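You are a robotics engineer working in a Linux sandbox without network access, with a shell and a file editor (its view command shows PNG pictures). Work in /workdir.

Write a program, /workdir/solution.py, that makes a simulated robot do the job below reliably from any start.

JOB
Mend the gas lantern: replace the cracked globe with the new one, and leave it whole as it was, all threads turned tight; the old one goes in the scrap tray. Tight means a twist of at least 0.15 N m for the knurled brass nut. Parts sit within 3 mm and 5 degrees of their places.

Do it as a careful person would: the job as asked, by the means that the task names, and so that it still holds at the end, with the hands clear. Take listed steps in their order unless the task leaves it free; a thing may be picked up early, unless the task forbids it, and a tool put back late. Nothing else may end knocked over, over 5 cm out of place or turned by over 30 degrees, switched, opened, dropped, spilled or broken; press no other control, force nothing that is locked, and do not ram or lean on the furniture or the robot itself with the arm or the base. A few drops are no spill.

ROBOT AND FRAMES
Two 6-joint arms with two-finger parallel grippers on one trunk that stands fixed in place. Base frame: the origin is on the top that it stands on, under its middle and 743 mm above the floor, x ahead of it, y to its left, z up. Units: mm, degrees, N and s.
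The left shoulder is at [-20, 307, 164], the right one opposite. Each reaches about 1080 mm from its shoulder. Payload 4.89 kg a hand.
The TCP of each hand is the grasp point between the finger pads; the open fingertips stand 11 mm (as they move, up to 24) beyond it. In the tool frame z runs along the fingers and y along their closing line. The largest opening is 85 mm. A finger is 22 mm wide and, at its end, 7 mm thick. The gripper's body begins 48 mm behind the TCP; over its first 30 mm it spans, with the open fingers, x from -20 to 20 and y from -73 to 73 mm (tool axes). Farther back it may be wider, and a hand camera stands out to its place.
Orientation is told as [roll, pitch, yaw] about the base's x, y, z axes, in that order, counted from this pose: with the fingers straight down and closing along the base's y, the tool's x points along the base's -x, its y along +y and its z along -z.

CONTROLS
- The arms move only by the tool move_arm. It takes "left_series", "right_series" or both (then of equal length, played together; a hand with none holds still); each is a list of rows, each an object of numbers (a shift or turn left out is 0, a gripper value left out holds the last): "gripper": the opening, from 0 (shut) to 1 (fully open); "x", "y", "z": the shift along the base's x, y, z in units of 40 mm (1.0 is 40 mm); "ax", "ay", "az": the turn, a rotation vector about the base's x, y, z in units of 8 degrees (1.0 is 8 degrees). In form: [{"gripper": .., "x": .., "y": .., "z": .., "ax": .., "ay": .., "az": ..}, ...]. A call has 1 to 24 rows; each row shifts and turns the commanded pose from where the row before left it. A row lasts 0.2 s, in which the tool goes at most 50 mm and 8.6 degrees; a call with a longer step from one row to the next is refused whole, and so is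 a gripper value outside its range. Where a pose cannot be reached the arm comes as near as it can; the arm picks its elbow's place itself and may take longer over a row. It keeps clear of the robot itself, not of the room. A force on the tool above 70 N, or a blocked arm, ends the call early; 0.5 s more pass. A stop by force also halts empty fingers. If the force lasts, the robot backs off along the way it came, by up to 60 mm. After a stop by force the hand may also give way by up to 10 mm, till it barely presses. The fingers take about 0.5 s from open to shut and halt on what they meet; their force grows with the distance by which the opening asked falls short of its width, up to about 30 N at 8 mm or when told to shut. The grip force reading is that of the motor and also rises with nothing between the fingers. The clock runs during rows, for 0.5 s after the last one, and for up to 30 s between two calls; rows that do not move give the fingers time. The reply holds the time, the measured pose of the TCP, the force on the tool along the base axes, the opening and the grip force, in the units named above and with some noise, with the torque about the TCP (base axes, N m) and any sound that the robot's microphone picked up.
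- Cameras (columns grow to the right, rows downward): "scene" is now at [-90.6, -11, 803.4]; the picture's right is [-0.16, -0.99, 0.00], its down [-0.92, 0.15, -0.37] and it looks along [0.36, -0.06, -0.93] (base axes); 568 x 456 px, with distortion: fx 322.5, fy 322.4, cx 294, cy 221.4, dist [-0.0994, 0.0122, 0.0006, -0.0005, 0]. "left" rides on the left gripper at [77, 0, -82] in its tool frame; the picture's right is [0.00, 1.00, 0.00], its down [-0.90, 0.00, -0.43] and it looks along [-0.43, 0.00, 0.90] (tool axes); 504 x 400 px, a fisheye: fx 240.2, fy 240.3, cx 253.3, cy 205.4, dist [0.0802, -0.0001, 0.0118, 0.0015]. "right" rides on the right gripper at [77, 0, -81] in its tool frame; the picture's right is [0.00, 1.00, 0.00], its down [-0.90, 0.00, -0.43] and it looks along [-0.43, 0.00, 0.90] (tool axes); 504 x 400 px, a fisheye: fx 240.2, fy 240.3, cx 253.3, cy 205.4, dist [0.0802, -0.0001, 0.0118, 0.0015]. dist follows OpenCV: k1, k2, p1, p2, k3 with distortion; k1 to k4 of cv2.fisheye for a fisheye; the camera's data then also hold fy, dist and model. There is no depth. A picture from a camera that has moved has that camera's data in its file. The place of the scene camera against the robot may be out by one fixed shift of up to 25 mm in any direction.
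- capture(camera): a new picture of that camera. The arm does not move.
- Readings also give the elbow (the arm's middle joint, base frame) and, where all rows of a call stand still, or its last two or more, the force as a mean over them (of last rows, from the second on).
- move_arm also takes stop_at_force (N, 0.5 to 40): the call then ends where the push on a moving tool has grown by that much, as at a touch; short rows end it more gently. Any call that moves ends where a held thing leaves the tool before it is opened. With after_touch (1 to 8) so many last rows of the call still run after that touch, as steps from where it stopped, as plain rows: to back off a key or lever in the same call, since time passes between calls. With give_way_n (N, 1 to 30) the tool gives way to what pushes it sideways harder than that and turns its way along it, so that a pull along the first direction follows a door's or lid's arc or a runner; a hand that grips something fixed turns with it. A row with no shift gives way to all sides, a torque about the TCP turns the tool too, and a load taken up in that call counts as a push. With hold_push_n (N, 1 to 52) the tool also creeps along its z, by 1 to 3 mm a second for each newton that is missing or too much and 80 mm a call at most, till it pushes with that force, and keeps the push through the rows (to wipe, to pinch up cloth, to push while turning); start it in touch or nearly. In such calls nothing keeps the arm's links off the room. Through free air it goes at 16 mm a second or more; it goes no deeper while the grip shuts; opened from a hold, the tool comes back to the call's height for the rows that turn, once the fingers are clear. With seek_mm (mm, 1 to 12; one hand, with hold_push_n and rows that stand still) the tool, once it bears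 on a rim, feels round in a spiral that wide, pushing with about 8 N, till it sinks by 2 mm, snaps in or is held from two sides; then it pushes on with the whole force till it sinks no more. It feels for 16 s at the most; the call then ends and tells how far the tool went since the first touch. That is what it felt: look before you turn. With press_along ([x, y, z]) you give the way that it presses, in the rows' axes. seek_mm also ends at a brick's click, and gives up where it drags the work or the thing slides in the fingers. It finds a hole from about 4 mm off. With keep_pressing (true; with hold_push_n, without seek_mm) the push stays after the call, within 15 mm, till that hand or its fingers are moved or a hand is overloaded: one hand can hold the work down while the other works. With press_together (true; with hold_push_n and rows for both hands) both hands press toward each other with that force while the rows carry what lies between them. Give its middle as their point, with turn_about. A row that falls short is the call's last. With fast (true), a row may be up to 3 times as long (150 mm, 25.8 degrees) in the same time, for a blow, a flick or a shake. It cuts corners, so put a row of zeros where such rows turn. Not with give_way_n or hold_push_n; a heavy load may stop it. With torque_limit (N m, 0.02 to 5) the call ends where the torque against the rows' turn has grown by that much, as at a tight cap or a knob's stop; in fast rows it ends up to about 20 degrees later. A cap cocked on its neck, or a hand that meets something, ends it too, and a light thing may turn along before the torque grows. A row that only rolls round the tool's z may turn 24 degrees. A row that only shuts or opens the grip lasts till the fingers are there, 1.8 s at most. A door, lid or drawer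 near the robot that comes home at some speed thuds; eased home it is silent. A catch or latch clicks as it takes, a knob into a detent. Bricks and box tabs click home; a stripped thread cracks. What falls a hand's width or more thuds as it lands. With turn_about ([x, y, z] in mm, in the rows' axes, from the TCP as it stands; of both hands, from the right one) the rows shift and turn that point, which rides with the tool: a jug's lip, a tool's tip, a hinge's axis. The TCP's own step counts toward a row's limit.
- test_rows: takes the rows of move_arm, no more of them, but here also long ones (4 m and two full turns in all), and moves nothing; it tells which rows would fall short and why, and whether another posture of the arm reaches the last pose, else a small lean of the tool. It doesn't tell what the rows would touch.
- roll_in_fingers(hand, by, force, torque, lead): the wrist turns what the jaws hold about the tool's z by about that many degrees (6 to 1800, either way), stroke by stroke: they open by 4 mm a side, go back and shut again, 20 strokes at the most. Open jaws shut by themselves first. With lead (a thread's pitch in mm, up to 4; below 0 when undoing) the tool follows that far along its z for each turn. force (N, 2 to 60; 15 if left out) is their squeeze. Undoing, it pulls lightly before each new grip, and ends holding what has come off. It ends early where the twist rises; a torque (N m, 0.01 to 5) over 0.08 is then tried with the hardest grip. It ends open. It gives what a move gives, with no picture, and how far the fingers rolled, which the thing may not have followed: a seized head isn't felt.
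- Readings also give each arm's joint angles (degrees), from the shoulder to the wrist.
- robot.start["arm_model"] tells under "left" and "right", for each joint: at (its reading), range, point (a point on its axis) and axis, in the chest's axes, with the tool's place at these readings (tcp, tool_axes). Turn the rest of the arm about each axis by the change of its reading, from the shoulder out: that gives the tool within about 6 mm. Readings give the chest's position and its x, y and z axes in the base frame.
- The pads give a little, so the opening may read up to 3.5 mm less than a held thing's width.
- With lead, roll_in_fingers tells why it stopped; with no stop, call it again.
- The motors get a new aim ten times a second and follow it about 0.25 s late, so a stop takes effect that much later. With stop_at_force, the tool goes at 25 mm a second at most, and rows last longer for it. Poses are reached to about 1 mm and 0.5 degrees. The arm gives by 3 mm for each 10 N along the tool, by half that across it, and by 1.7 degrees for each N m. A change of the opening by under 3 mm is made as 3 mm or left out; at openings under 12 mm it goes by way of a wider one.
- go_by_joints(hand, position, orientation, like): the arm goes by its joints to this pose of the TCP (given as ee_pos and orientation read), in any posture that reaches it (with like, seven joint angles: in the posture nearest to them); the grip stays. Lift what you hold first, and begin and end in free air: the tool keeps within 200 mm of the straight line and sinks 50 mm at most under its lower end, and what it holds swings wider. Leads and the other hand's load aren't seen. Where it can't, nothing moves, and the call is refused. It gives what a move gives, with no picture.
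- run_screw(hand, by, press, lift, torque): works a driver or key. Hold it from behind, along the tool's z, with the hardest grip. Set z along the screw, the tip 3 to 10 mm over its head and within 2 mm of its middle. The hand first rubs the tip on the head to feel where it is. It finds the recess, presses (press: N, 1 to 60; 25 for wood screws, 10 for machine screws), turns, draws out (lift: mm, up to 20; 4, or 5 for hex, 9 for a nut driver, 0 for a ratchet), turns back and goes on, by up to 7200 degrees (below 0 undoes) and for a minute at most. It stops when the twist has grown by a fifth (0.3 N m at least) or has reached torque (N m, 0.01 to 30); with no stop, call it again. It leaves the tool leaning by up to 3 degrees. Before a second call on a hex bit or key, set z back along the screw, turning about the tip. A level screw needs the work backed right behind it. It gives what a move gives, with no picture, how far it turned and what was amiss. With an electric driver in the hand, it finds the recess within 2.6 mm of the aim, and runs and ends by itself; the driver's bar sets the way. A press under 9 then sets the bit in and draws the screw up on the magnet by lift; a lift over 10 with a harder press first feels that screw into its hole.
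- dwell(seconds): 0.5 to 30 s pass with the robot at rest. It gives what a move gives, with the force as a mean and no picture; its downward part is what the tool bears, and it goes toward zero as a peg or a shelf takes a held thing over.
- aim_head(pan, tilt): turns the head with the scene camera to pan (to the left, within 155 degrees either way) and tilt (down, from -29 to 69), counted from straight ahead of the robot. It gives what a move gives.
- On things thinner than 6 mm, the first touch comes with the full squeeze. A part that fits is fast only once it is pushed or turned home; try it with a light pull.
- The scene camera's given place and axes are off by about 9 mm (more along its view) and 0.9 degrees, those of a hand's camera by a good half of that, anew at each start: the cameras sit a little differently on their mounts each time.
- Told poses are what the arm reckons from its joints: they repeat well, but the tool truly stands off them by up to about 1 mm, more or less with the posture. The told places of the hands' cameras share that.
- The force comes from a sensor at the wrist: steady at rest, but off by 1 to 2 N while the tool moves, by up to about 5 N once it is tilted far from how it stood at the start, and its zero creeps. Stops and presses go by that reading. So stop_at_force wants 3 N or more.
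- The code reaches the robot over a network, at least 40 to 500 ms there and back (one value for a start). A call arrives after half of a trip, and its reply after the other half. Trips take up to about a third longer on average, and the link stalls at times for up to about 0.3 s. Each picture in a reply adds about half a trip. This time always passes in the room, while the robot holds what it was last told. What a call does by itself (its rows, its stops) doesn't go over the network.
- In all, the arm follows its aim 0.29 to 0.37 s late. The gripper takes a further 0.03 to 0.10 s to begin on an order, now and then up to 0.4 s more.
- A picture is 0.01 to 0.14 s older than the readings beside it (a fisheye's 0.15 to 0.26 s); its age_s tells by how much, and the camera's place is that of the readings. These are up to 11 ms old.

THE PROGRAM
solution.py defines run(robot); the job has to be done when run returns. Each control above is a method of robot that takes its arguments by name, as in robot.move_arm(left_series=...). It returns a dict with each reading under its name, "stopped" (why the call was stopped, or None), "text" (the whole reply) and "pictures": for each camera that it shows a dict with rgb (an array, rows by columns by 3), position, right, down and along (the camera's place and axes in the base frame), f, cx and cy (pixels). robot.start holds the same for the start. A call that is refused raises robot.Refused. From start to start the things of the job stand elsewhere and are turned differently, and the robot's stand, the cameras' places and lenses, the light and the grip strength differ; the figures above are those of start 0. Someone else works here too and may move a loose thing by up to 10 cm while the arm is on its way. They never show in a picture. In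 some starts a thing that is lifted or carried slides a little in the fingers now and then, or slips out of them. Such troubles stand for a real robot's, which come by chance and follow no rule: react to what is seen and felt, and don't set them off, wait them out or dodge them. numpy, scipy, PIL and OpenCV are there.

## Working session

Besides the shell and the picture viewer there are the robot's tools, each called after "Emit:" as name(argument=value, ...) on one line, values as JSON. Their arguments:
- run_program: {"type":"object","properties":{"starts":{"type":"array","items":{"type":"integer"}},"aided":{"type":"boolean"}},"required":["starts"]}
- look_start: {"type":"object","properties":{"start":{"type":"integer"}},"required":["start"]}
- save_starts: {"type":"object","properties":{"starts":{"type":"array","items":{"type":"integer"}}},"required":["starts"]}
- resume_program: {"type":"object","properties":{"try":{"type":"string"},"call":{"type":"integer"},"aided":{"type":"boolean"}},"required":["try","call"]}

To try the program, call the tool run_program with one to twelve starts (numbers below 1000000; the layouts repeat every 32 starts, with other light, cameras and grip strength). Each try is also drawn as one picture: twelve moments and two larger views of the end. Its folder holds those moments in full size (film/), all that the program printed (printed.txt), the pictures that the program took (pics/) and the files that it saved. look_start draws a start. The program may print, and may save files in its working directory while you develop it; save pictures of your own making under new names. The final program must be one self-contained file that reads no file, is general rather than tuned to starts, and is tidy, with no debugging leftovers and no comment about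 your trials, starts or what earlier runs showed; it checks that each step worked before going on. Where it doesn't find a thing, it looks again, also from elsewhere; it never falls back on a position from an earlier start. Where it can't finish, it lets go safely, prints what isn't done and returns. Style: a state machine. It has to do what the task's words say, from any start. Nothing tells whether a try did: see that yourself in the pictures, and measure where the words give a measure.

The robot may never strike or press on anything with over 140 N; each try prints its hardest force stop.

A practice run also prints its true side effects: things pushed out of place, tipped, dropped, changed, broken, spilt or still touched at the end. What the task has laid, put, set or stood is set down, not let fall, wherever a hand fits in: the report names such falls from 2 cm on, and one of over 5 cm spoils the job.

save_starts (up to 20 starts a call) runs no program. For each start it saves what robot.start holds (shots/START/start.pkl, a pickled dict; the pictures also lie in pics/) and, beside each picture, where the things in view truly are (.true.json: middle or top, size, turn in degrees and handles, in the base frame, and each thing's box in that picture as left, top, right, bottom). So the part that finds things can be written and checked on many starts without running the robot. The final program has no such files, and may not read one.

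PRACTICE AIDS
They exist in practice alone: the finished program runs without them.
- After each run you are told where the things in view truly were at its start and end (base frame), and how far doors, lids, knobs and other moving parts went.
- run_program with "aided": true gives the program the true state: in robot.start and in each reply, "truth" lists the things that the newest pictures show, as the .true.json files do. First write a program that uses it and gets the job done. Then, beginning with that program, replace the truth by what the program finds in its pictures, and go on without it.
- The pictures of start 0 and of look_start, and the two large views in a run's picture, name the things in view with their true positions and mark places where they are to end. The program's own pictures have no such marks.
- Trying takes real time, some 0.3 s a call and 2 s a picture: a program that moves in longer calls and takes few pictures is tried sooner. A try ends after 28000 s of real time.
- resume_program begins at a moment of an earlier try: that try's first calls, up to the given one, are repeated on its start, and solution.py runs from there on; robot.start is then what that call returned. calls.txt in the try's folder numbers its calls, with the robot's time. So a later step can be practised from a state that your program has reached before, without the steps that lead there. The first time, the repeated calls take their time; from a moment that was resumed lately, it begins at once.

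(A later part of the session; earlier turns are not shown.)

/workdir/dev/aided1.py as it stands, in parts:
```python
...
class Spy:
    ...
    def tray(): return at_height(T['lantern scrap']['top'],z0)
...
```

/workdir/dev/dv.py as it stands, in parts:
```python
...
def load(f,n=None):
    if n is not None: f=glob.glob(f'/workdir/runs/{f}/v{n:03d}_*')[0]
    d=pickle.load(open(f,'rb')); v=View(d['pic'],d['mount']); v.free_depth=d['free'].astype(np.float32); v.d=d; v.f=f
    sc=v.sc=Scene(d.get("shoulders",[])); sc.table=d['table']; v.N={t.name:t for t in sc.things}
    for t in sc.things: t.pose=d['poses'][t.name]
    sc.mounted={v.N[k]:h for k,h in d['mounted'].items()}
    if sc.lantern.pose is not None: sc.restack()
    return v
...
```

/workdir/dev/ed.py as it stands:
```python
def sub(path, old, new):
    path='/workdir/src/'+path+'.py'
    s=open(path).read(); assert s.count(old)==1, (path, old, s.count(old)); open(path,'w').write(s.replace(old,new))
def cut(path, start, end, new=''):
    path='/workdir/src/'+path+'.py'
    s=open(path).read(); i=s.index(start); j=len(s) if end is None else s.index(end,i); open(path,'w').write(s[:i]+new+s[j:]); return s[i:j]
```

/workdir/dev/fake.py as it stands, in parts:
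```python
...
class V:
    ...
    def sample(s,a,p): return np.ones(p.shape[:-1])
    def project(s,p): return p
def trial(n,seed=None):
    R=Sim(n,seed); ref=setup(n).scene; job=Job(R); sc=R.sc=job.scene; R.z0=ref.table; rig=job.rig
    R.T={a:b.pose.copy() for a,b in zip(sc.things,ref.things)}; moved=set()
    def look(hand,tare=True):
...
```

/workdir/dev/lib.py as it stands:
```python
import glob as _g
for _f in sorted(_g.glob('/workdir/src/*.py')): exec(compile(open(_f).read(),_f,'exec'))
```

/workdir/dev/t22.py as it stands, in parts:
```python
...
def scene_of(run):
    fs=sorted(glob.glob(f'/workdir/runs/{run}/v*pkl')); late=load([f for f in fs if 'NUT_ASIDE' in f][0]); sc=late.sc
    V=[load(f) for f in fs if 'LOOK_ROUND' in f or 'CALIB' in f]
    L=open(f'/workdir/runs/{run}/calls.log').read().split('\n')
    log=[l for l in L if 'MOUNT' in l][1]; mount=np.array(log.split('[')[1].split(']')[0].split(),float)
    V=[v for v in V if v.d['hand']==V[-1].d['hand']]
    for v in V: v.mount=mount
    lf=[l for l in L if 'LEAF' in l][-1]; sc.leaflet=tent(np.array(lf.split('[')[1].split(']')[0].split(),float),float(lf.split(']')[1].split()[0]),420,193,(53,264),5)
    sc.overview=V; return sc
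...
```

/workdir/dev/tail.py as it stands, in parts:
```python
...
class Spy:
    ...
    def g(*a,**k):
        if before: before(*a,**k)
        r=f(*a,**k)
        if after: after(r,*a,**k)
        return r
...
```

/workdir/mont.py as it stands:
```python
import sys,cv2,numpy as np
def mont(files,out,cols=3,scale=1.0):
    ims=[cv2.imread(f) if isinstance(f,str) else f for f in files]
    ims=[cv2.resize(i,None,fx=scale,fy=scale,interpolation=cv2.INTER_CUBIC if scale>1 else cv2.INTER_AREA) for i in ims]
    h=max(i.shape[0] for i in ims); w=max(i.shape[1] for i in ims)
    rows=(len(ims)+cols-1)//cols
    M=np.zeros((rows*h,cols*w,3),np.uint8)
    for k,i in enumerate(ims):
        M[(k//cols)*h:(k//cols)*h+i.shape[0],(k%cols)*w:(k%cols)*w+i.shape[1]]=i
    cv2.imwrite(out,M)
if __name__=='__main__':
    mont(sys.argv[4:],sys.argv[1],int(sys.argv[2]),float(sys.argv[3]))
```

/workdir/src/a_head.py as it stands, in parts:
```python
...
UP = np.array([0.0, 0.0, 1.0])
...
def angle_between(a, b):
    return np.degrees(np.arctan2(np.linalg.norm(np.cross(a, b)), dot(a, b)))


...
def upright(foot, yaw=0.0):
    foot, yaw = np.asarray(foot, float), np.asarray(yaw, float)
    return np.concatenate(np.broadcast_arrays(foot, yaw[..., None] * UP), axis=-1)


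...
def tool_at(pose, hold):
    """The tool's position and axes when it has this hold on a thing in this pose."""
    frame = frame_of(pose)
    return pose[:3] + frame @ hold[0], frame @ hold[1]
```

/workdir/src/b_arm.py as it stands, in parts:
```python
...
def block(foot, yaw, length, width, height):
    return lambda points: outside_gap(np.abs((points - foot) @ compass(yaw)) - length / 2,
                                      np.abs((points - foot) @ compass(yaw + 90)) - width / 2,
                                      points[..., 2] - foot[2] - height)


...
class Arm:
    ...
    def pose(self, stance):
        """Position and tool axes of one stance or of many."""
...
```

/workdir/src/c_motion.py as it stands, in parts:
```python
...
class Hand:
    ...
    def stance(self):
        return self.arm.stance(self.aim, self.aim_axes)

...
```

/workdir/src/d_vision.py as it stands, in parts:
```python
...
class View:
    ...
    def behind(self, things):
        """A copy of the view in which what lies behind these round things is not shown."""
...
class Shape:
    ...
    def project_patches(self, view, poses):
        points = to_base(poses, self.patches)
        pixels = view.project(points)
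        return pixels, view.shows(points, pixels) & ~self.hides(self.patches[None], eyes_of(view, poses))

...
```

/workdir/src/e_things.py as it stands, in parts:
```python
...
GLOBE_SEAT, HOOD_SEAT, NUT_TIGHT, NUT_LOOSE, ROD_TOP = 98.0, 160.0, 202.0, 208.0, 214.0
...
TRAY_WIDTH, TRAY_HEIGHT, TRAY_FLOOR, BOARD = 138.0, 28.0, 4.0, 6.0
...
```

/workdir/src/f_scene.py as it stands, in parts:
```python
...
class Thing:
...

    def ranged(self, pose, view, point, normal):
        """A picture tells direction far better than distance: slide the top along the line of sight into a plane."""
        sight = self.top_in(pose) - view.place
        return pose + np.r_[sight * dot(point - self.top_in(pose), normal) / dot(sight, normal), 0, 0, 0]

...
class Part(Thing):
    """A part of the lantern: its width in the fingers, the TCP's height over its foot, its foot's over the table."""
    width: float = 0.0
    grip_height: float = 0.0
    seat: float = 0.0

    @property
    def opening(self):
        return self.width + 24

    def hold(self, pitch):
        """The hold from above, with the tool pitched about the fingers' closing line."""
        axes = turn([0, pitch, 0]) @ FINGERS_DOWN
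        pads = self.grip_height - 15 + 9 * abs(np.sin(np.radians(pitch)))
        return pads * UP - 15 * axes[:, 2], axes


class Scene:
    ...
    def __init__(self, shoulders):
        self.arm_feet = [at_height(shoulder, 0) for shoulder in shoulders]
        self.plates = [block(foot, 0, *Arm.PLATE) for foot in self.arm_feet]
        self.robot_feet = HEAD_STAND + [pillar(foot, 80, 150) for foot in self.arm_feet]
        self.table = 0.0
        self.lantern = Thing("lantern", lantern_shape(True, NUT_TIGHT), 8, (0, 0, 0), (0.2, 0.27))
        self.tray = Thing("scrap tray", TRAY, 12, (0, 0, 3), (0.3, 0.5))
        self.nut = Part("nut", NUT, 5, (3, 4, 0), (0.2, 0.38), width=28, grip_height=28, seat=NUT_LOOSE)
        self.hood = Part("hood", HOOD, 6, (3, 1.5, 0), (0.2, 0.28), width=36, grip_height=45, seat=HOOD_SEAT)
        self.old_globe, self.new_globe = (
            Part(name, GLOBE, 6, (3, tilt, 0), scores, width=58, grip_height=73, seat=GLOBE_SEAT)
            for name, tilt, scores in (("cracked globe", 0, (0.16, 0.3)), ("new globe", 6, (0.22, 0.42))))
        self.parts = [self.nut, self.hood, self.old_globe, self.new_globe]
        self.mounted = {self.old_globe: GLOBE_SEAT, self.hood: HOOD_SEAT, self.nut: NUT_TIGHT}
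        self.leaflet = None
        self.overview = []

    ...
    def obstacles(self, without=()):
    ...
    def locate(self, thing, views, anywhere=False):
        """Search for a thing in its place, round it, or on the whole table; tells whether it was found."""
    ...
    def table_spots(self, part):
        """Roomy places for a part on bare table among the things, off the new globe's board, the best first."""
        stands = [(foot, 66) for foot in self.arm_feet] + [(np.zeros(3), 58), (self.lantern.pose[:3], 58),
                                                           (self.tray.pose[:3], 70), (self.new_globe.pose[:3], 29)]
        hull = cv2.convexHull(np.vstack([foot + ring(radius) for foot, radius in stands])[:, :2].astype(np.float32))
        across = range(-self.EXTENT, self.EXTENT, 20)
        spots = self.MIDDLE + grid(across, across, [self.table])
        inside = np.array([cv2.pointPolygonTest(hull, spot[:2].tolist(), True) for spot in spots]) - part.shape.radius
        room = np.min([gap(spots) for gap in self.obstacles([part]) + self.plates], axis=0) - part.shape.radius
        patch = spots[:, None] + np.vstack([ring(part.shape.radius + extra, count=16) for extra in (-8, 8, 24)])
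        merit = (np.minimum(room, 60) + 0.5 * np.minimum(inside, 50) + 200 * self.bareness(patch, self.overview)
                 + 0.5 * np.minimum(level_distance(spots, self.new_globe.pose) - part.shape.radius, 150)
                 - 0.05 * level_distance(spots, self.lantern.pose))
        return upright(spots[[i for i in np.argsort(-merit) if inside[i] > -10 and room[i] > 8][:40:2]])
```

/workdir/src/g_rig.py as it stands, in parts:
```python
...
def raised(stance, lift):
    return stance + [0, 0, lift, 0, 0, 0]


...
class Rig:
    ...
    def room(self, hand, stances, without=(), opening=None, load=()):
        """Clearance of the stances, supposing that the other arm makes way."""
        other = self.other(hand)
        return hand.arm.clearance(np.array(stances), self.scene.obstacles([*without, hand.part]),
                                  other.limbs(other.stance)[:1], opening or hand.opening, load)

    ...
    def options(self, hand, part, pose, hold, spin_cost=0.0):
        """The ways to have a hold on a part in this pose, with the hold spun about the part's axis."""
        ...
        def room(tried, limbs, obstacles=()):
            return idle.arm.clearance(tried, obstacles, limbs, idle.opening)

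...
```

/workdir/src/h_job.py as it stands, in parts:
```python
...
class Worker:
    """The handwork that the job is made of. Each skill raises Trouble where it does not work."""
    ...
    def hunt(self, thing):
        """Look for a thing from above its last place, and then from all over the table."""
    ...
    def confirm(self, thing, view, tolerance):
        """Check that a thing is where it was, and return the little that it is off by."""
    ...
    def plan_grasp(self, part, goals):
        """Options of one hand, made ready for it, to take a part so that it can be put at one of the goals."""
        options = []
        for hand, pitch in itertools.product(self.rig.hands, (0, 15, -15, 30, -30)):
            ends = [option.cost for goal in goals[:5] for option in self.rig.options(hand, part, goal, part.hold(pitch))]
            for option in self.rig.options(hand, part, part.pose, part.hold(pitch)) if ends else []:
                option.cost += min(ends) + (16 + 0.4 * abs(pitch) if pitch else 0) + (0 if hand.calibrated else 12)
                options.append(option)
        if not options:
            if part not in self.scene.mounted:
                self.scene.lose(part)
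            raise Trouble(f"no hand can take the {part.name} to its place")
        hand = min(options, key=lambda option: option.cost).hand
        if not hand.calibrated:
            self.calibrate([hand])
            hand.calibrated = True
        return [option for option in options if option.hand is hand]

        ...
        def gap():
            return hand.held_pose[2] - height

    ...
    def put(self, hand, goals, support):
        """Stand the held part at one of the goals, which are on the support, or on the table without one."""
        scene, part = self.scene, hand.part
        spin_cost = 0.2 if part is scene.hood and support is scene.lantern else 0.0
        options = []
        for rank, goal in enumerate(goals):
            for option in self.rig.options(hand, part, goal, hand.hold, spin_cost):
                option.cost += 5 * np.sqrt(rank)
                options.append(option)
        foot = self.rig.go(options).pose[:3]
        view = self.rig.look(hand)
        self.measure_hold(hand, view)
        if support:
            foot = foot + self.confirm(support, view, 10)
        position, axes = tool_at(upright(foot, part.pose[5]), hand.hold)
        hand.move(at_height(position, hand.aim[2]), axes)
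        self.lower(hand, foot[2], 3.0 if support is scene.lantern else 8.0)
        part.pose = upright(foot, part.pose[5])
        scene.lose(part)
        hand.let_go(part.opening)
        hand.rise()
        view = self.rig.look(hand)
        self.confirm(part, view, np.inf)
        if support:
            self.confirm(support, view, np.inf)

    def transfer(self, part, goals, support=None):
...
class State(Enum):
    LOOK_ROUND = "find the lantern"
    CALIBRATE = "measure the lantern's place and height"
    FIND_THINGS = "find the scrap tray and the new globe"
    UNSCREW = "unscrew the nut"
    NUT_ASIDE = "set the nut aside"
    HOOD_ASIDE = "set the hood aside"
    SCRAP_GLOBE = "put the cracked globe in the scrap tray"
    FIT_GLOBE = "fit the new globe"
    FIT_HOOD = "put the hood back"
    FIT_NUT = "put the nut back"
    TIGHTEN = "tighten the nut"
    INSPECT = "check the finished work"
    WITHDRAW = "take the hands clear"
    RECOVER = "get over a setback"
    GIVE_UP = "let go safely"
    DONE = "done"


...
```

```bash
cd /workdir/dev && python - <<'E'
from ed import *
sub('f_scene','''    """A part of the lantern: its width in the fingers, the TCP's height over its foot, its foot's over the table."""
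    width: float = 0.0
    grip_height: float = 0.0
    seat: float = 0.0
''','''    """A part of the lantern.

    width: its width in the fingers.
    grip_height: the TCP's height over its foot in a hold from straight above.
    seat: its foot's height over the table when it is put on the lantern.
    most_pitch: how far a hold may lean from its axis.
    """
    width: float = 0.0
    grip_height: float = 0.0
    seat: float = 0.0
    most_pitch: int = 30
''')
sub('f_scene','''width=58, grip_height=73, seat=GLOBE_SEAT)''','''width=58, grip_height=73, seat=GLOBE_SEAT, most_pitch=45)''')
sub('h_job','''        for hand, pitch in itertools.product(self.rig.hands, (0, 15, -15, 30, -30)):
            ends = [option.cost for goal in goals[:5] for option in self.rig.options(hand, part, goal, part.hold(pitch))]
            for option in self.rig.options(hand, part, part.pose, part.hold(pitch)) if ends else []:
                option.cost += min(ends) + (16 + 0.4 * abs(pitch) if pitch else 0) + (0 if hand.calibrated else 12)
''','''        for hand, pitch in itertools.product(self.rig.hands, range(-part.most_pitch, part.most_pitch + 1, 15)):
            hold = part.hold(pitch)
            ends = [option.cost for goal in goals[:5] for option in self.rig.options(hand, part, goal, hold)]
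            for option in self.rig.options(hand, part, part.pose, hold) if ends else []:
                option.cost += min(ends) + (19 + pitch ** 2 / 90 if pitch else 0) + (0 if hand.calibrated else 12)
''')
sub('h_job','''        if support:
            foot = foot + self.confirm(support, view, 10)
''','''        if support and support.shown_in(view.behind([part])):
            foot = foot + self.confirm(support, view, 10)
''')
sub('h_job','''        self.confirm(part, view, np.inf)
        if support:
            self.confirm(support, view, np.inf)
''','''        for thing in filter(None, (part, support)):
            if not scene.locate(thing, [view]):
                self.hunt(thing)
''')
sub('f_scene','''    def ranged(self, pose, view''','''    def shown_in(self, view):
        return self.shape.project_patches(view, self.pose[None])[1].mean() > 0.15

    def ranged(self, pose, view''')
E
cat dv.py | head -50
```

```text
from lib import *
import pickle,glob,os,sys,time
sys.path.insert(0,'/workdir')
from mont import mont
np.set_printoptions(precision=1,suppress=True,linewidth=200)
NAMES={'lantern':'gas lantern tank','nut':'knurled brass nut','hood':'lantern hood','cracked globe':'cracked globe','new globe':'new globe','scrap tray':'lantern scrap'}
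HT={'lantern':214,'nut':18,'hood':42,'cracked globe':70,'new globe':70,'scrap tray':8}
def load(f,n=None):
    if n is not None: f=glob.glob(f'/workdir/runs/{f}/v{n:03d}_*')[0]
    d=pickle.load(open(f,'rb')); v=View(d['pic'],d['mount']); v.free_depth=d['free'].astype(np.float32); v.d=d; v.f=f
    sc=v.sc=Scene(d.get("shoulders",[])); sc.table=d['table']; v.N={t.name:t for t in sc.things}
    for t in sc.things: t.pose=d['poses'][t.name]
    sc.mounted={v.N[k]:h for k,h in d['mounted'].items()}
    if sc.lantern.pose is not None: sc.restack()
    return v
def tfoot(v,n):
    t=v.d['truth'][NAMES[n]]; return np.array(t.get('centre',t.get('top')),float)-HT[n]/2*UP
def draw(v,items,S=2,crop=None,mask=False,text=''):
    im=v.d['pic']['rgb'][:,:,::-1].copy()
    if mask:
        m=cv2.resize((v.free_depth<9000).astype(np.uint8),None,fx=2,fy=2,interpolation=0)>0; im[m]=im[m]*0.6+np.array([0,90,0])
    im=cv2.resize(im,None,fx=S,fy=S,interpolation=cv2.INTER_CUBIC)
    for shape,pose in items:
        own,t,real=(p[0] for p in shape.outline(eyes_of(v,pose[None]),1.0)); P=to_base(pose,own[real]); px=v.project(P[v.shows(P)])
        for p in px: cv2.circle(im,tuple(np.round(((p+0.5)*S-0.5)*16).astype(int).tolist()),14,(0,255,0),-1,cv2.LINE_AA,4)
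    if crop is not None:
        if np.isscalar(crop):
            c=v.project(to_base(items[0][1],items[0][0].patches.mean(0)[None]))[0].astype(int); c=np.clip(c,crop,[504-crop,400-crop]); crop=(c[0]-crop,c[1]-crop,c[0]+crop,c[1]+crop)
        im=im[int(crop[1]*S):int(crop[3]*S),int(crop[0]*S):int(crop[2]*S)].copy()
    cv2.putText(im,v.f.split('start')[1].replace('.pkl','')+' '+text,(3,14),0,0.45,(0,255,255),1)
    return im
def show(ims,cols): mont(ims,'/workdir/tmp/m1.png',cols,1)
if __name__=='__main__':
    show([draw(load(sys.argv[1],int(n)),[],float(sys.argv[3])) for n in sys.argv[4:]],int(sys.argv[2]))
```

```bash
cd /workdir/dev && cat > t31.py <<'E'
from dv import *
import collections
R=collections.defaultdict(list)
for run in sorted(glob.glob('/workdir/runs/01[79]_*')):
    for l in open(run+'/calls.log'):
        w=l.split()
        if len(w)>7 and w[2]=='FIT' and w[4] in('lantern','scrap_tray') and w[5]=='r12' and w[3] in('SCRAP_GLOBE','FIT_GLOBE','FIT_HOOD','FIT_NUT'):
            v=load(run.split('/')[-1],int(w[1]))
            if not v.d['held']: continue
            p=v.N[v.d['held']]; s=v.N[w[4].replace('_',' ')]
            f=s.shape.project_patches(v.behind([p]),s.pose[None])[1].mean()
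            R[w[3]].append((round(float(f),2),float(w[7]),int(angle_between(v.d['axes'][:,2],-UP))))
for k,v in R.items(): print(k,sorted(v)[:8],'...',sorted(v)[-1],'min score',min(x[1] for x in v))
E
OMP_NUM_THREADS=1 python t31.py
```

```text
SCRAP_GLOBE [(0.4, 0.57, 0), (0.4, 0.6, 0), (0.44, 0.59, 0), (0.52, 0.6, 0), (0.52, 0.6, 0), (0.56, 0.65, 0), (0.56, 0.65, 0), (0.56, 0.66, 0)] ... (0.68, 0.68, 0) min score 0.57
FIT_GLOBE [(0.0, 0.01, 30), (0.0, 0.04, 30), (0.62, 0.52, 0), (0.62, 0.52, 0), (0.62, 0.56, 0), (0.69, 0.45, 15), (0.69, 0.46, 0), (0.69, 0.46, 0)] ... (0.88, 0.51, 0) min score 0.01
FIT_HOOD [(0.38, 0.38, 0), (0.38, 0.43, 0), (0.38, 0.44, 0), (0.38, 0.48, 0), (0.38, 0.51, 0), (0.44, 0.36, 0), (0.44, 0.47, 0), (0.44, 0.54, 0)] ... (0.62, 0.5, 0) min score 0.36
FIT_NUT [(0.38, 0.42, 15), (0.56, 0.39, 0), (0.56, 0.45, 0), (0.56, 0.45, 0), (0.56, 0.48, 0), (0.56, 0.48, 0), (0.56, 0.49, 0), (0.56, 0.5, 0)] ... (0.62, 0.52, 0) min score 0.39
```

```bash
cd /workdir/dev && python - <<'E'
from ed import *
sub('f_scene',"[1].mean() > 0.15","[1].mean() > 0.2")
E
cd /workdir && ./build tail && cd dev && (OMP_NUM_THREADS=1 python fake.py - $(seq 0 15) > ../tmp/f1.txt & OMP_NUM_THREADS=1 python fake.py - $(seq 16 31) > ../tmp/f2.txt; wait); cat ../tmp/f1.txt ../tmp/f2.txt | sed 's/L L L L R R R R//' | cut -c1-170
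```

```text
1864 solution.pyTraceback (most recent call last):
  File "/workdir/dev/fake.py", line 81, in <module>
    for a in sys.argv[2:]: trial(int(a),None if sys.argv[1]=='-' else int(sys.argv[1])*100+int(a))
                           ~~~~~^^^^^^^^^^^^^^^^^^^^^^^^^^^^^^^^^^^^^^^^^^^^^^^^^^^^^^^^^^^^^^^^^^
  File "/workdir/dev/fake.py", line 79, in trial
    t=time.time(); job.run(); print(n,seed,'%ds cpu%d'%(R.t,time.time()-t),'yaw%d'%R.T[sc.hood][5],' '.join(R.log)[:420],flush=True)
                   ~~~~~~~^^
  File "/workdir/src/h_job.py", line 351, in run
    state = getattr(self, state.name.lower())()
  File "/workdir/src/h_job.py", line 401, in scrap_globe
    self.worker.transfer(globe, scene.tray_spots(), scene.tray)
    ~~~~~~~~~~~~~~~~~~~~^^^^^^^^^^^^^^^^^^^^^^^^^^^^^^^^^^^^^^^
  File "/workdir/src/h_job.py", line 211, in transfer
    self.put(hand, goals, support)
    ~~~~~~~~^^^^^^^^^^^^^^^^^^^^^^
  File "/workdir/src/h_job.py", line 186, in put
    if support and support.shown_in(view.behind([part])):
                                    ^^^^^^^^^^^
AttributeError: 'V' object has no attribute 'behind'
Traceback (most recent call last):
  File "/workdir/dev/fake.py", line 81, in <module>
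    for a in sys.argv[2:]: trial(int(a),None if sys.argv[1]=='-' else int(sys.argv[1])*100+int(a))
                           ~~~~~^^^^^^^^^^^^^^^^^^^^^^^^^^^^^^^^^^^^^^^^^^^^^^^^^^^^^^^^^^^^^^^^^^
  File "/workdir/dev/fake.py", line 79, in trial
    t=time.time(); job.run(); print(n,seed,'%ds cpu%d'%(R.t,time.time()-t),'yaw%d'%R.T[sc.hood][5],' '.join(R.log)[:420],flush=True)
                   ~~~~~~~^^
  File "/workdir/src/h_job.py", line 351, in run
    state = getattr(self, state.name.lower())()
  File "/workdir/src/h_job.py", line 401, in scrap_globe
    self.worker.transfer(globe, scene.tray_spots(), scene.tray)
    ~~~~~~~~~~~~~~~~~~~~^^^^^^^^^^^^^^^^^^^^^^^^^^^^^^^^^^^^^^^
  File "/workdir/src/h_job.py", line 211, in transfer
    self.put(hand, goals, support)
    ~~~~~~~~^^^^^^^^^^^^^^^^^^^^^^
  File "/workdir/src/h_job.py", line 186, in put
    if support and support.shown_in(view.behind([part])):
                                    ^^^^^^^^^^^
AttributeError: 'V' object has no attribute 'behind'
```

```bash
cd /workdir/dev && python - <<'E'
s=open('fake.py').read()
s=s.replace("    def project(s,p): return p\n","    def project(s,p): return p\n    def behind(s,t): return s\nThing.shown_in=lambda s,v:True\n")
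open('fake.py','w').write(s)
E
(OMP_NUM_THREADS=1 python fake.py - $(seq 0 15) > ../tmp/f1.txt 2>&1 & OMP_NUM_THREADS=1 python fake.py - $(seq 16 31) > ../tmp/f2.txt 2>&1; wait); cat ../tmp/f1.txt ../tmp/f2.txt | sed 's/L L L L R R R R//' | cut -c1-150
```

```text
0 None 492s cpu7 yaw0  R nut:l0 hoo:l0 R cra:l0 <11> new:l0 hoo:l0 nut:l0 L
1 None 492s cpu8 yaw0  nut:l0 R <15> hoo:l0 R R cra:l0 new:l0 hoo:l0 <15> nut:l0 L
2 None 491s cpu7 yaw0  nut:l0 hoo:l0 cra:l0 R new:l0 hoo:l0 nut:l0 L
3 None 491s cpu7 yaw0  nut:l0 R hoo:l0 <18> cra:l0 new:l0 <17> hoo:l0 nut:l0 L
4 None 491s cpu7 yaw0  nut:l0 hoo:l0 cra:l0 new:l0 R hoo:l0 nut:l0 L
5 None 526s cpu10 yaw0  R nut:l0 hoo:l0 R L cra:r0 R new:l0 hoo:l0 nut:l0 L
6 None 492s cpu8 yaw0  nut:l0 hoo:l0 cra:l0 R new:l0 hoo:l0 nut:l0 L
7 None 486s cpu7 yaw0  nut:l0 hoo:l0 cra:l0 <14> new:l0 hoo:l0 nut:l0 L
8 None 334s cpu9 yaw75  R nut:l0 hoo:l0 cra:l0 R new:l0 R [Setback in trying to put the hood back: no hand can take the hood to its place.] [Setback i
9 None 494s cpu7 yaw0  nut:l0 R hoo:l0 cra:l0 new:l15 hoo:l0 nut:l0 L
10 None 527s cpu10 yaw0  L nut:r0 R hoo:l0 L cra:r0 new:r0 hoo:l0 R nut:r0 L L R
11 None 540s cpu19 yaw0  R nut:l0 hoo:l0 cra:l0 x x x x x x x x L new:r0 hoo:r0 R nut:l0 L R
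12 None 495s cpu8 yaw0  nut:l0 hoo:l0 R R cra:l0 new:l0 hoo:l0 nut:l0 L
13 None 495s cpu8 yaw0  nut:r0 hoo:r0 cra:r0 L new:r30 hoo:r0 L nut:r0 x
14 None 517s cpu9 yaw0  R nut:l0 hoo:l0 cra:l0 new:l0 hoo:r0 L R nut:l0 L
15 None 492s cpu7 yaw0  nut:l0 hoo:l0 R cra:l0 new:l0 hoo:l0 nut:l0 L
16 None 526s cpu9 yaw0  nut:l0 L hoo:r0 L cra:r0 new:r0 hoo:r0 nut:l0 R L L R
17 None 489s cpu6 yaw0  nut:l0 hoo:l0 cra:l0 new:l0 hoo:l0 nut:l0 L
18 None 491s cpu7 yaw0  nut:l0 hoo:l0 R cra:l0 new:l0 hoo:l0 nut:l0 L
19 None 519s cpu8 yaw0  nut:l0 <12> hoo:l0 R cra:l0 new:l0 hoo:l0 L nut:r0 L R L
20 None 511s cpu8 yaw0  R nut:l0 hoo:l0 cra:l0 new:l0 hoo:l0 nut:l0 L
21 None 492s cpu7 yaw0  nut:l0 hoo:l0 R cra:l0 new:l0 hoo:l0 nut:l0 L
22 None 532s cpu9 yaw0  R nut:l0 L hoo:r0 cra:r0 R new:l0 hoo:r0 L R nut:l0 L
23 None 530s cpu10 yaw0  R nut:l0 L hoo:r0 cra:r0 R new:l0 hoo:r0 L R nut:l0 L
24 None 532s cpu9 yaw0  nut:r0 R hoo:l0 R L cra:r0 new:r0 R hoo:l0 L nut:r0 x
25 None 525s cpu9 yaw0  R nut:l0 R <10> L hoo:r0 cra:r0 new:r0 hoo:r0 R <9> nut:l0 L
26 None 520s cpu9 yaw0  L nut:r0 hoo:r0 cra:r0 R new:l0 hoo:r0 L nut:r0 R
27 None 499s cpu9 yaw0  R nut:l0 hoo:l0 cra:l0 R new:l0 R hoo:l0 nut:l0 L
28 None 490s cpu7 yaw0  nut:l0 hoo:l0 R cra:l0 new:l0 hoo:l0 nut:l0 L
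29 None 524s cpu9 yaw0  nut:l0 L hoo:r0 cra:r0 R new:l0 hoo:r0 L nut:l0 R L
30 None 492s cpu7 yaw0  nut:l0 R <17> hoo:l0 cra:l0 new:l0 hoo:l0 <16> nut:l0 L
31 None 497s cpu8 yaw0  L nut:r0 hoo:r0 L <11> cra:r0 new:r0 L <11> hoo:r0 nut:r0 R
```

```bash
cd /workdir/dev && cat > t32.py <<'E'
from fake import *
import lib
old=Worker.plan_grasp
def pg(self,part,goals):
    try: return old(self,part,goals)
    except Trouble:
        rig=self.rig; sc=self.scene; g=part
        print([(t.name,t.pose[:3].round()) for t in sc.things])
        for h in rig.hands:
            print(h.name,[len(rig.options(h,part,goals[0],g.hold(p))) for p in (0,15,-15,30,-30)])
            for pitch in (0,15,-15,30,-30):
                spins=np.arange(-180,180,15)
                st=np.array([h.arm.stance(*tool_at(g.pose,tool_at(upright(np.zeros(3),s),g.hold(pitch)))) for s in spins])
                rooms=np.min([rig.room(h,raised(st,k*55),[g],g.opening) for k in(0,.5,1)],axis=0)
                print(pitch,rooms.astype(int))
        raise SystemExit
Worker.plan_grasp=pg
trial(8)
E
OMP_NUM_THREADS=1 python t32.py
```

```text
[('lantern', array([ 111., -108.,   -6.])), ('scrap tray', array([169., 124.,  -6.])), ('nut', array([ 40., 140.,  -6.])), ('hood', array([160., 120.,  -2.])), ('cracked globe', array([169., 124.,  -2.])), ('new globe', array([ 111., -108.,   92.]))]
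left [22, 22, 22, 16, 18]
0 [ -16  -18  -19  -19  -18  -17  -15  -12  -10   -9  -12  -14  -16  -18  -19  -19 -200  -17  -15  -12  -10   -9  -12  -14]
15 [ -16  -18  -19  -19  -19  -17  -15  -13  -10  -10  -12  -15  -17  -18  -31  -32 -200  -16  -14  -11   -9   -8  -11  -13]
-15 [ -17  -18  -31  -32  -18  -16  -14  -11   -9   -8  -11  -13  -16  -18  -19  -19 -200  -17  -15  -13  -10  -10  -12  -15]
30 [ -14  -17  -18  -19  -19  -17  -16  -13  -11  -10  -13  -15 -200 -200 -200 -200 -200 -200  -26  -10   -7  -40  -59  -43]
-30 [-200 -200 -200 -200 -200 -200  -26  -10   -7   -7  -28  -12  -14  -17  -18  -19 -200  -17  -16  -13  -11  -10  -13  -15]
right [23, 23, 23, 19, 22]
0 [ -16  -18  -19  -19  -18  -17  -15  -12  -10   -9  -12  -14  -16  -18  -19  -19  -18  -17  -15  -12  -10   -9  -12 -200]
15 [ -16  -18  -19  -19  -19  -17  -15  -13  -10  -10  -12  -15  -17  -18  -19  -19  -18  -16  -14  -11   -9   -8  -11 -200]
-15 [ -17  -18  -19  -19  -18  -16  -14  -11   -9   -8  -11  -13  -16  -18  -19  -19  -19  -17  -15  -13  -10  -10  -12 -200]
30 [ -41  -42  -31  -19  -19  -17  -16  -13  -11  -10  -13  -15  -17  -18  -19  -18  -47  -54  -21  -23  -17  -12  -24 -200]
-30 [-200  -18  -19  -18  -17  -15  -13  -23  -17  -12  -28  -38  -41  -42  -31  -19  -19  -17  -16  -13  -11  -10  -13 -200]
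```

```bash
cd /workdir/dev && python - <<'E'
from ed import *
sub('f_scene','''        room = np.min([gap(spots) for gap in self.obstacles([part]) + self.plates], axis=0) - part.shape.radius
''','''        tray = block(self.tray.pose[:3], self.tray.pose[5], TRAY_WIDTH, TRAY_WIDTH, TRAY_HEIGHT)
        room = np.min([gap(spots) for gap in [*self.obstacles([part]), *self.plates, tray]], axis=0) - part.shape.radius
''')
E
(OMP_NUM_THREADS=1 python fake.py - 8 1 3 25 > ../tmp/f1.txt 2>&1 & OMP_NUM_THREADS=1 python fake.py - 30 31 19 11 > ../tmp/f2.txt 2>&1; wait); cat ../tmp/f1.txt ../tmp/f2.txt | sed 's/L L L L R R R R//' | cut -c1-150; cd ..; ./build tail; ls runs | grep 017
```

```text
8 None 495s cpu8 yaw0  R nut:l0 hoo:l0 cra:l0 R new:l0 R hoo:l0 nut:l0 L
1 None 492s cpu8 yaw0  nut:l0 R <15> hoo:l0 R R cra:l0 new:l0 hoo:l0 <15> nut:l0 L
3 None 491s cpu7 yaw0  nut:l0 R hoo:l0 <18> cra:l0 new:l0 <17> hoo:l0 nut:l0 L
25 None 525s cpu9 yaw0  R nut:l0 R <10> L hoo:r0 cra:r0 new:r0 hoo:r0 R <9> nut:l0 L
30 None 492s cpu7 yaw0  nut:l0 R <17> hoo:l0 cra:l0 new:l0 hoo:l0 <16> nut:l0 L
31 None 497s cpu8 yaw0  L nut:r0 hoo:r0 L <11> cra:r0 new:r0 L <11> hoo:r0 nut:r0 R
19 None 519s cpu8 yaw0  nut:l0 <12> hoo:l0 R cra:l0 new:l0 hoo:l0 L nut:r0 L R L
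11 None 540s cpu18 yaw0  R nut:l0 hoo:l0 cra:l0 x x x x x x x x L new:r0 hoo:r0 R nut:l0 L R
1865 solution.py
017_start0
017_start1
017_start2
017_start21
017_start22
017_start24
017_start26
017_start3
017_start4
017_start5
017_start6
017_start7
```

Emit:
run_program(starts=[77,73,97,99,121,127,115,107,119,125,113,114], aided=true)

```text
start 77: the program ran to its end; ended at 486 s after 309 calls; force stops 0; side effects: none; picture: runs/020_start77/film.png
truly, at the start (base frame, mm): gas lantern tank middle [193.0, -82.0, 103.0], turned 70.0 degrees; new globe middle [157.0, -292.0, 35.0], turned -145.0 degrees; lantern hood middle [193.0, -82.0, 177.0], turned 70.0 degrees; knurled brass nut middle [193.0, -82.0, 207.0], turned 70.0 degrees; cracked globe middle [193.0, -82.0, 129.0], turned 70.0 degrees; lantern scrap top [270.0, 262.0, 0.0], turned 95.0 degrees
truly, at the end (base frame, mm): gas lantern tank middle [193.0, -82.0, 103.0], turned 71.0 degrees; new globe middle [193.0, -82.0, 129.0], turned -145.0 degrees; lantern hood middle [192.0, -83.0, 177.0], turned 70.0 degrees; knurled brass nut middle [103.0, -51.0, 5.0], turned 140.0 degrees; cracked globe middle [272.0, 261.0, 35.0], turned 10.0 degrees; lantern scrap top [270.0, 262.0, 0.0], turned 95.0 degrees; spare globe board middle [129.0, -227.0, -1.0], turned 85.0 degrees; lantern leaflet middle [-191.0, 143.0, 129.0], turned 74.0 degrees
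Setback in trying to put the nut back: the nut is no longer in its place.
Setback in trying to put the nut back: no hand can take the nut to its place.
Setback in trying to put the nut back: no hand can take the nut to its place.
Setback in trying to put the nut back: no hand can take the nut to its place.
Setback in trying to put the nut back: no hand can take the nut to its place.
Setback in trying to put the nut back: no hand can take the nut to its place.
Setback in trying to put the nut back: no hand can take the nut to its place.
Setback in trying to put the nut back: no hand can take the nut to its place.
Not done: put the nut back; tighten the nut; check the finished work.
r0 r0 r0 r38 r0 486s

start 73: the program ran to its end; ended at 650 s after 349 calls; force stops 0; side effects: none; picture: runs/020_start73/film.png
truly, at the start (base frame, mm): gas lantern tank middle [236.0, -138.0, 99.0], turned 97.0 degrees; new globe middle [157.0, -331.0, 33.0], turned -7.0 degrees; lantern hood middle [236.0, -138.0, 173.0], turned 97.0 degrees; knurled brass nut middle [236.0, -138.0, 203.0], turned 97.0 degrees; cracked globe middle [236.0, -138.0, 125.0], turned 97.0 degrees; lantern scrap top [228.0, 136.0, -4.0], turned 64.0 degrees
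truly, at the end (base frame, mm): gas lantern tank middle [237.0, -138.0, 99.0], turned 98.0 degrees; new globe middle [237.0, -138.0, 125.0], turned -39.0 degrees; lantern hood middle [237.0, -138.0, 173.0], turned 96.0 degrees; knurled brass nut middle [237.0, -138.0, 203.0], turned 92.0 degrees; cracked globe middle [226.0, 133.0, 31.0], turned 127.0 degrees; lantern scrap top [228.0, 136.0, -4.0], turned 64.0 degrees; scrap tray middle [228.0, 136.0, 6.0], turned 64.0 degrees
The nut took 0.26 N m and is 0.0 mm from its first height.
The lantern is mended and the cracked globe is in the scrap tray.
l0 l0 l0 l15 l0 l0 650s

start 97: the program ran to its end; ended at 706 s after 469 calls; force stops 0; side effects: none; picture: runs/020_start97/film.png
truly, at the start (base frame, mm): gas lantern tank middle [151.0, -11.0, 106.0], turned 156.0 degrees; new globe middle [267.0, -309.0, 40.0], turned 149.0 degrees; lantern hood middle [151.0, -11.0, 180.0], turned 156.0 degrees; knurled brass nut middle [151.0, -11.0, 210.0], turned 156.0 degrees; cracked globe middle [151.0, -11.0, 132.0], turned 156.0 degrees; lantern scrap top [174.0, 209.0, 3.0], turned 92.0 degrees
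truly, at the end (base frame, mm): gas lantern tank middle [150.0, -11.0, 106.0], turned 156.0 degrees; new globe middle [150.0, -10.0, 132.0], turned 149.0 degrees; lantern hood middle [150.0, -10.0, 180.0], turned 133.0 degrees; knurled brass nut middle [71.0, -116.0, 13.0], turned -168.0 degrees; cracked globe middle [171.0, 211.0, 38.0], turned 139.0 degrees; lantern scrap top [174.0, 209.0, 3.0], turned 92.0 degrees; lantern leaflet middle [-213.0, -164.0, 132.0], turned 103.0 degrees; spare globe board middle [259.0, -350.0, 2.0], turned 92.0 degrees; scrap tray middle [174.0, 209.0, 13.0], turned 92.0 degrees
Setback in trying to unscrew the nut: the left hand did not end its move (stopped in row 2 (left hand): the held thing left the tool; the commanded pose is now the measured one).
!! 151 heard: thud
Setback in trying to set the nut aside: the left hand did not end its move (stopped in row 10 (left hand): the held thing left the tool; the commanded pose is now the measured one).
Setback in trying to put the hood back: the hood has slipped out of the fingers.
Setback in trying to put the hood back: the hood has moved.
Setback in trying to put the nut back: the nut is no longer in its place.
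Setback in trying to put the nut back: the fingers met something on their way to the nut.
Setback in trying to put the nut back: the fingers met something on their way to the nut.
Setback in trying to put the nut back: the nut does not go down into its place.
!! 421 heard: thud
Setback in trying to put the nut back: the nut does not sit in its place.
Setback in trying to put the nut back: the nut has moved.
Setback in trying to put the nut back: the nut has moved.
Setback in trying to put the nut back: the fingers met something on their way to the nut.
Not done: put the nut back; tighten the nut; check the finished work.
l0 l0 l0 l0 l0 l0 l15 r23 705s

start 99: the program ran to its end; ended at 904 s after 479 calls; force stops 0; side effects: lantern nut on the floor; picture: runs/020_start99/film.png
truly, at the start (base frame, mm): gas lantern tank middle [213.0, -37.0, 102.0], turned 86.0 degrees; new globe middle [223.0, -259.0, 36.0], turned -98.0 degrees; lantern hood middle [213.0, -37.0, 176.0], turned 86.0 degrees; knurled brass nut middle [213.0, -37.0, 206.0], turned 86.0 degrees; cracked globe middle [213.0, -37.0, 128.0], turned 86.0 degrees; lantern scrap top [115.0, 178.0, -1.0], turned 72.0 degrees
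truly, at the end (base frame, mm): gas lantern tank middle [212.0, -37.0, 102.0], turned 86.0 degrees; new globe middle [213.0, -37.0, 128.0], turned -51.0 degrees; lantern hood middle [213.0, -39.0, 176.0], turned 83.0 degrees; cracked globe middle [119.0, 177.0, 34.0], turned 70.0 degrees; lantern scrap top [115.0, 178.0, -1.0], turned 72.0 degrees; spare globe board middle [219.0, -282.0, -2.0], turned 122.0 degrees
Setback in trying to put the nut back: the left hand did not end its move (stopped in row 5 (left hand): the held thing left the tool; the commanded pose is now the measured one).
Setback in trying to put the nut back: the nut has slipped out of the fingers.
!! 305 heard: thud
!! 306 heard: thud, thud
Setback in trying to put the nut back: the nut is not to be seen.
Setback in trying to put the nut back: no hand can take the nut to its place.
Setback in trying to put the nut back: no hand can take the nut to its place.
Setback in trying to put the nut back: no hand can take the nut to its place.
Setback in trying to put the nut back: no hand can take the nut to its place.
Setback in trying to put the nut back: the nut is not to be seen.
Not done: put the nut back; tighten the nut; check the finished work.
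l0 l0 l0 l0 l0 l0 l2 903s

start 121: the program ran to its end; ended at 771 s after 400 calls; force stops 0; side effects: none; picture: runs/020_start121/film.png
truly, at the start (base frame, mm): gas lantern tank middle [147.0, -85.0, 106.0], turned 81.0 degrees; new globe middle [267.0, -355.0, 40.0], turned -133.0 degrees; lantern hood middle [147.0, -85.0, 180.0], turned 81.0 degrees; knurled brass nut middle [147.0, -85.0, 210.0], turned 81.0 degrees; cracked globe middle [147.0, -85.0, 132.0], turned 81.0 degrees; lantern scrap top [153.0, 176.0, 3.0], turned 63.0 degrees
truly, at the end (base frame, mm): gas lantern tank middle [144.0, -87.0, 106.0], turned 79.0 degrees; new globe middle [144.0, -87.0, 132.0], turned 178.0 degrees; lantern hood middle [144.0, -87.0, 180.0], turned 84.0 degrees; knurled brass nut middle [144.0, -87.0, 210.0], turned 174.0 degrees; cracked globe middle [155.0, 177.0, 38.0], turned 43.0 degrees; lantern scrap top [153.0, 176.0, 3.0], turned 63.0 degrees; scrap tray middle [153.0, 176.0, 13.0], turned 63.0 degrees
!! 289 right hand out of reach, approached as far as the arm can: row 9 (row 
!! 292 right hand out of reach, approached as far as the arm can: row 1 (row 
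Setback in trying to put the nut back: the right hand did not end its move (it fell short).
The nut took 0.23 N m and is 0.1 mm from its first height.
The lantern is mended and the cracked globe is in the scrap tray.
l0 r0 r0 r0 r0 l0 771s

start 127: the program ran to its end; ended at 661 s after 399 calls; force stops 0; side effects: none; picture: runs/020_start127/film.png
truly, at the start (base frame, mm): gas lantern tank middle [179.0, 113.0, 102.0], turned 136.0 degrees; new globe middle [148.0, -214.0, 35.0], turned -169.0 degrees; lantern hood middle [179.0, 113.0, 176.0], turned 136.0 degrees; knurled brass nut middle [179.0, 113.0, 206.0], turned 136.0 degrees; cracked globe middle [179.0, 113.0, 128.0], turned 136.0 degrees; lantern scrap top [255.0, 313.0, -1.0], turned 79.0 degrees; scrap tray middle [255.0, 313.0, 9.0], turned 79.0 degrees
truly, at the end (base frame, mm): gas lantern tank middle [179.0, 113.0, 102.0], turned 142.0 degrees; new globe middle [180.0, 113.0, 128.0], turned 164.0 degrees; lantern hood middle [180.0, 114.0, 176.0], turned 147.0 degrees; knurled brass nut middle [179.0, 113.0, 206.0], turned 150.0 degrees; cracked globe middle [256.0, 310.0, 34.0], turned 57.0 degrees; lantern scrap top [255.0, 313.0, -1.0], turned 79.0 degrees; scrap tray middle [255.0, 313.0, 9.0], turned 79.0 degrees
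Setback in trying to put the cracked globe in the scrap tray: the left hand did not end its move (stopped in row 6 (left hand): the held thing left the tool; the commanded pose is now the measured one).
The nut took 0.24 N m and is 0.2 mm from its first height.
The lantern is mended and the cracked globe is in the scrap tray.
l0 l0 l0 l0 l12 l0 l0 661s

start 115: the program ran to its end; ended at 660 s after 348 calls; force stops 0; side effects: none; picture: runs/020_start115/film.png
truly, at the start (base frame, mm): gas lantern tank middle [179.0, 11.0, 104.0], turned 117.0 degrees; new globe middle [286.0, -292.0, 37.0], turned -13.0 degrees; lantern hood middle [179.0, 11.0, 177.0], turned 117.0 degrees; knurled brass nut middle [179.0, 11.0, 207.0], turned 117.0 degrees; cracked globe middle [179.0, 11.0, 129.0], turned 117.0 degrees; lantern scrap top [169.0, 219.0, 0.0], turned 73.0 degrees
truly, at the end (base frame, mm): gas lantern tank middle [180.0, 11.0, 104.0], turned 116.0 degrees; new globe middle [180.0, 11.0, 129.0], turned 14.0 degrees; lantern hood middle [180.0, 11.0, 177.0], turned 113.0 degrees; knurled brass nut middle [180.0, 11.0, 207.0], turned -134.0 degrees; cracked globe middle [172.0, 221.0, 35.0], turned 160.0 degrees; lantern scrap top [169.0, 219.0, 0.0], turned 73.0 degrees; scrap tray middle [169.0, 219.0, 10.0], turned 73.0 degrees
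The nut took 0.22 N m and is 0.0 mm from its first height.
The lantern is mended and the cracked globe is in the scrap tray.
l0 l0 l0 l0 l0 l0 659s

start 107: the program ran to its end; ended at 616 s after 349 calls; force stops 0; side effects: none; picture: runs/020_start107/film.png
truly, at the start (base frame, mm): gas lantern tank middle [144.0, 27.0, 105.0], turned -126.0 degrees; new globe middle [37.0, 217.0, 36.0], turned -173.0 degrees; lantern hood middle [144.0, 27.0, 179.0], turned -126.0 degrees; knurled brass nut middle [144.0, 27.0, 209.0], turned -126.0 degrees; cracked globe middle [144.0, 27.0, 131.0], turned -126.0 degrees; lantern scrap top [-2.0, -256.0, 2.0], turned -62.0 degrees; keep carton short first flap middle [793.0, -8.0, 212.0], turned to 120.0 degrees (shut 0.0, open 190.0); lantern leaflet middle [453.0, -9.0, 131.0], turned -82.0 degrees
truly, at the end (base frame, mm): gas lantern tank middle [144.0, 28.0, 105.0], turned -124.0 degrees; new globe middle [143.0, 29.0, 131.0], turned -160.0 degrees; lantern hood middle [144.0, 29.0, 179.0], turned -126.0 degrees; knurled brass nut middle [144.0, 28.0, 209.0], turned -41.0 degrees; cracked globe middle [1.0, -255.0, 37.0], turned -124.0 degrees; lantern scrap top [-2.0, -256.0, 2.0], turned -62.0 degrees; scrap tray middle [-2.0, -256.0, 12.0], turned -62.0 degrees
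truly, parts that move: keep carton short first flap turns from 0 (shut) to 190 (open) degrees: 120 at the start, 120 to 120 on the way, 120 at the end
The nut took 0.24 N m and is 0.1 mm from its first height.
The lantern is mended and the cracked globe is in the scrap tray.
l0 l0 l0 l8 l0 l0 616s

start 119: the program ran to its end; ended at 684 s after 387 calls; force stops 0; side effects: none; picture: runs/020_start119/film.png
truly, at the start (base frame, mm): gas lantern tank middle [202.0, 45.0, 105.0], turned 60.0 degrees; new globe middle [174.0, -281.0, 39.0], turned -160.0 degrees; lantern hood middle [202.0, 45.0, 179.0], turned 60.0 degrees; knurled brass nut middle [202.0, 45.0, 209.0], turned 60.0 degrees; cracked globe middle [202.0, 45.0, 131.0], turned 60.0 degrees; lantern scrap top [216.0, 272.0, 2.0], turned 66.0 degrees
truly, at the end (base frame, mm): gas lantern tank middle [202.0, 45.0, 105.0], turned 60.0 degrees; new globe middle [201.0, 45.0, 131.0], turned 154.0 degrees; lantern hood middle [201.0, 46.0, 179.0], turned 65.0 degrees; knurled brass nut middle [202.0, 45.0, 209.0], turned 52.0 degrees; cracked globe middle [217.0, 269.0, 37.0], turned 90.0 degrees; lantern scrap top [216.0, 272.0, 2.0], turned 66.0 degrees; scrap tray middle [216.0, 272.0, 12.0], turned 66.0 degrees; spare globe board middle [183.0, -232.0, 1.0], turned 53.0 degrees
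Setback in trying to put the nut back: the nut has moved.
The nut took 0.29 N m and is 0.1 mm from its first height.
The lantern is mended and the cracked globe is in the scrap tray.
l0 r0 r0 l0 r0 l0 684s

start 125: the program ran to its end; ended at 601 s after 357 calls; force stops 0; side effects: none; picture: runs/020_start125/film.png
truly, at the start (base frame, mm): gas lantern tank middle [205.0, -5.0, 104.0], turned 62.0 degrees; new globe middle [157.0, -281.0, 35.0], turned -120.0 degrees; lantern hood middle [205.0, -5.0, 178.0], turned 62.0 degrees; knurled brass nut middle [205.0, -5.0, 208.0], turned 62.0 degrees; cracked globe middle [205.0, -5.0, 130.0], turned 62.0 degrees; lantern scrap top [213.0, 229.0, 1.0], turned 79.0 degrees
truly, at the end (base frame, mm): gas lantern tank middle [207.0, -5.0, 104.0], turned 62.0 degrees; new globe middle [206.0, -6.0, 130.0], turned -62.0 degrees; lantern hood middle [206.0, -5.0, 178.0], turned 59.0 degrees; knurled brass nut middle [207.0, -5.0, 208.0], turned 71.0 degrees; cracked globe middle [215.0, 230.0, 36.0], turned 106.0 degrees; lantern scrap top [213.0, 229.0, 1.0], turned 79.0 degrees; scrap tray middle [213.0, 229.0, 11.0], turned 79.0 degrees
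The nut took 0.22 N m and is 0.1 mm from its first height.
The lantern is mended and the cracked globe is in the scrap tray.
l0 l0 l0 l8 l0 l0 601s

start 113: the program ran to its end; ended at 640 s after 351 calls; force stops 0; side effects: none; picture: runs/020_start113/film.png
truly, at the start (base frame, mm): gas lantern tank middle [155.0, -52.0, 101.0], turned 25.0 degrees; new globe middle [243.0, -275.0, 35.0], turned 44.0 degrees; lantern hood middle [155.0, -52.0, 175.0], turned 25.0 degrees; knurled brass nut middle [155.0, -52.0, 205.0], turned 25.0 degrees; lantern scrap top [204.0, 289.0, -2.0], turned 61.0 degrees
truly, at the end (base frame, mm): gas lantern tank middle [155.0, -53.0, 101.0], turned 30.0 degrees; new globe middle [155.0, -53.0, 127.0], turned 33.0 degrees; lantern hood middle [154.0, -53.0, 175.0], turned 28.0 degrees; knurled brass nut middle [155.0, -53.0, 205.0], turned -82.0 degrees; cracked globe middle [224.0, 279.0, 33.0], turned -34.0 degrees; lantern scrap top [204.0, 289.0, -2.0], turned 61.0 degrees; scrap tray middle [204.0, 289.0, 8.0], turned 61.0 degrees
The nut took 0.22 N m and is 0.2 mm from its first height.
The lantern is mended and the cracked globe is in the scrap tray.
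l0 l0 l0 l0 l0 l0 640s

start 114: the program ran to its end; ended at 712 s after 383 calls; force stops 0; side effects: none; picture: runs/020_start114/film.png
truly, at the start (base frame, mm): gas lantern tank middle [155.0, -87.0, 102.0], turned 144.0 degrees; new globe middle [294.0, -332.0, 36.0], turned -163.0 degrees; lantern hood middle [155.0, -87.0, 176.0], turned 144.0 degrees; knurled brass nut middle [155.0, -87.0, 206.0], turned 144.0 degrees; cracked globe middle [155.0, -87.0, 128.0], turned 144.0 degrees; lantern scrap top [174.0, 199.0, -1.0], turned 95.0 degrees
truly, at the end (base frame, mm): 
!! 156 heard: thud
Setback in trying to set the hood aside: the left hand did not end its move (stopped in row 5 (left hand): the held thing left the tool; the commanded pose is now the measured one).
Setback in trying to put the hood back: the hood is no longer in its place.
Setback in trying to put the hood back: the fingers met something on their way to the hood.
Setback in trying to put the hood back: the hood is no longer in its place.
Setback in trying to put the hood back: the fingers met something on their way to the hood.
Setback in trying to put the hood back: the hood is no longer in its place.
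Setback in trying to put the hood back: the hood is no longer in its place.
Setback in trying to put the hood back: the hood is no longer in its place.
Setback in trying to put the hood back: the hood is no longer in its place.
Not done: put the hood back; put the nut back; tighten the nut; check the finished work.
l0 l0 l0 l0 711s
```

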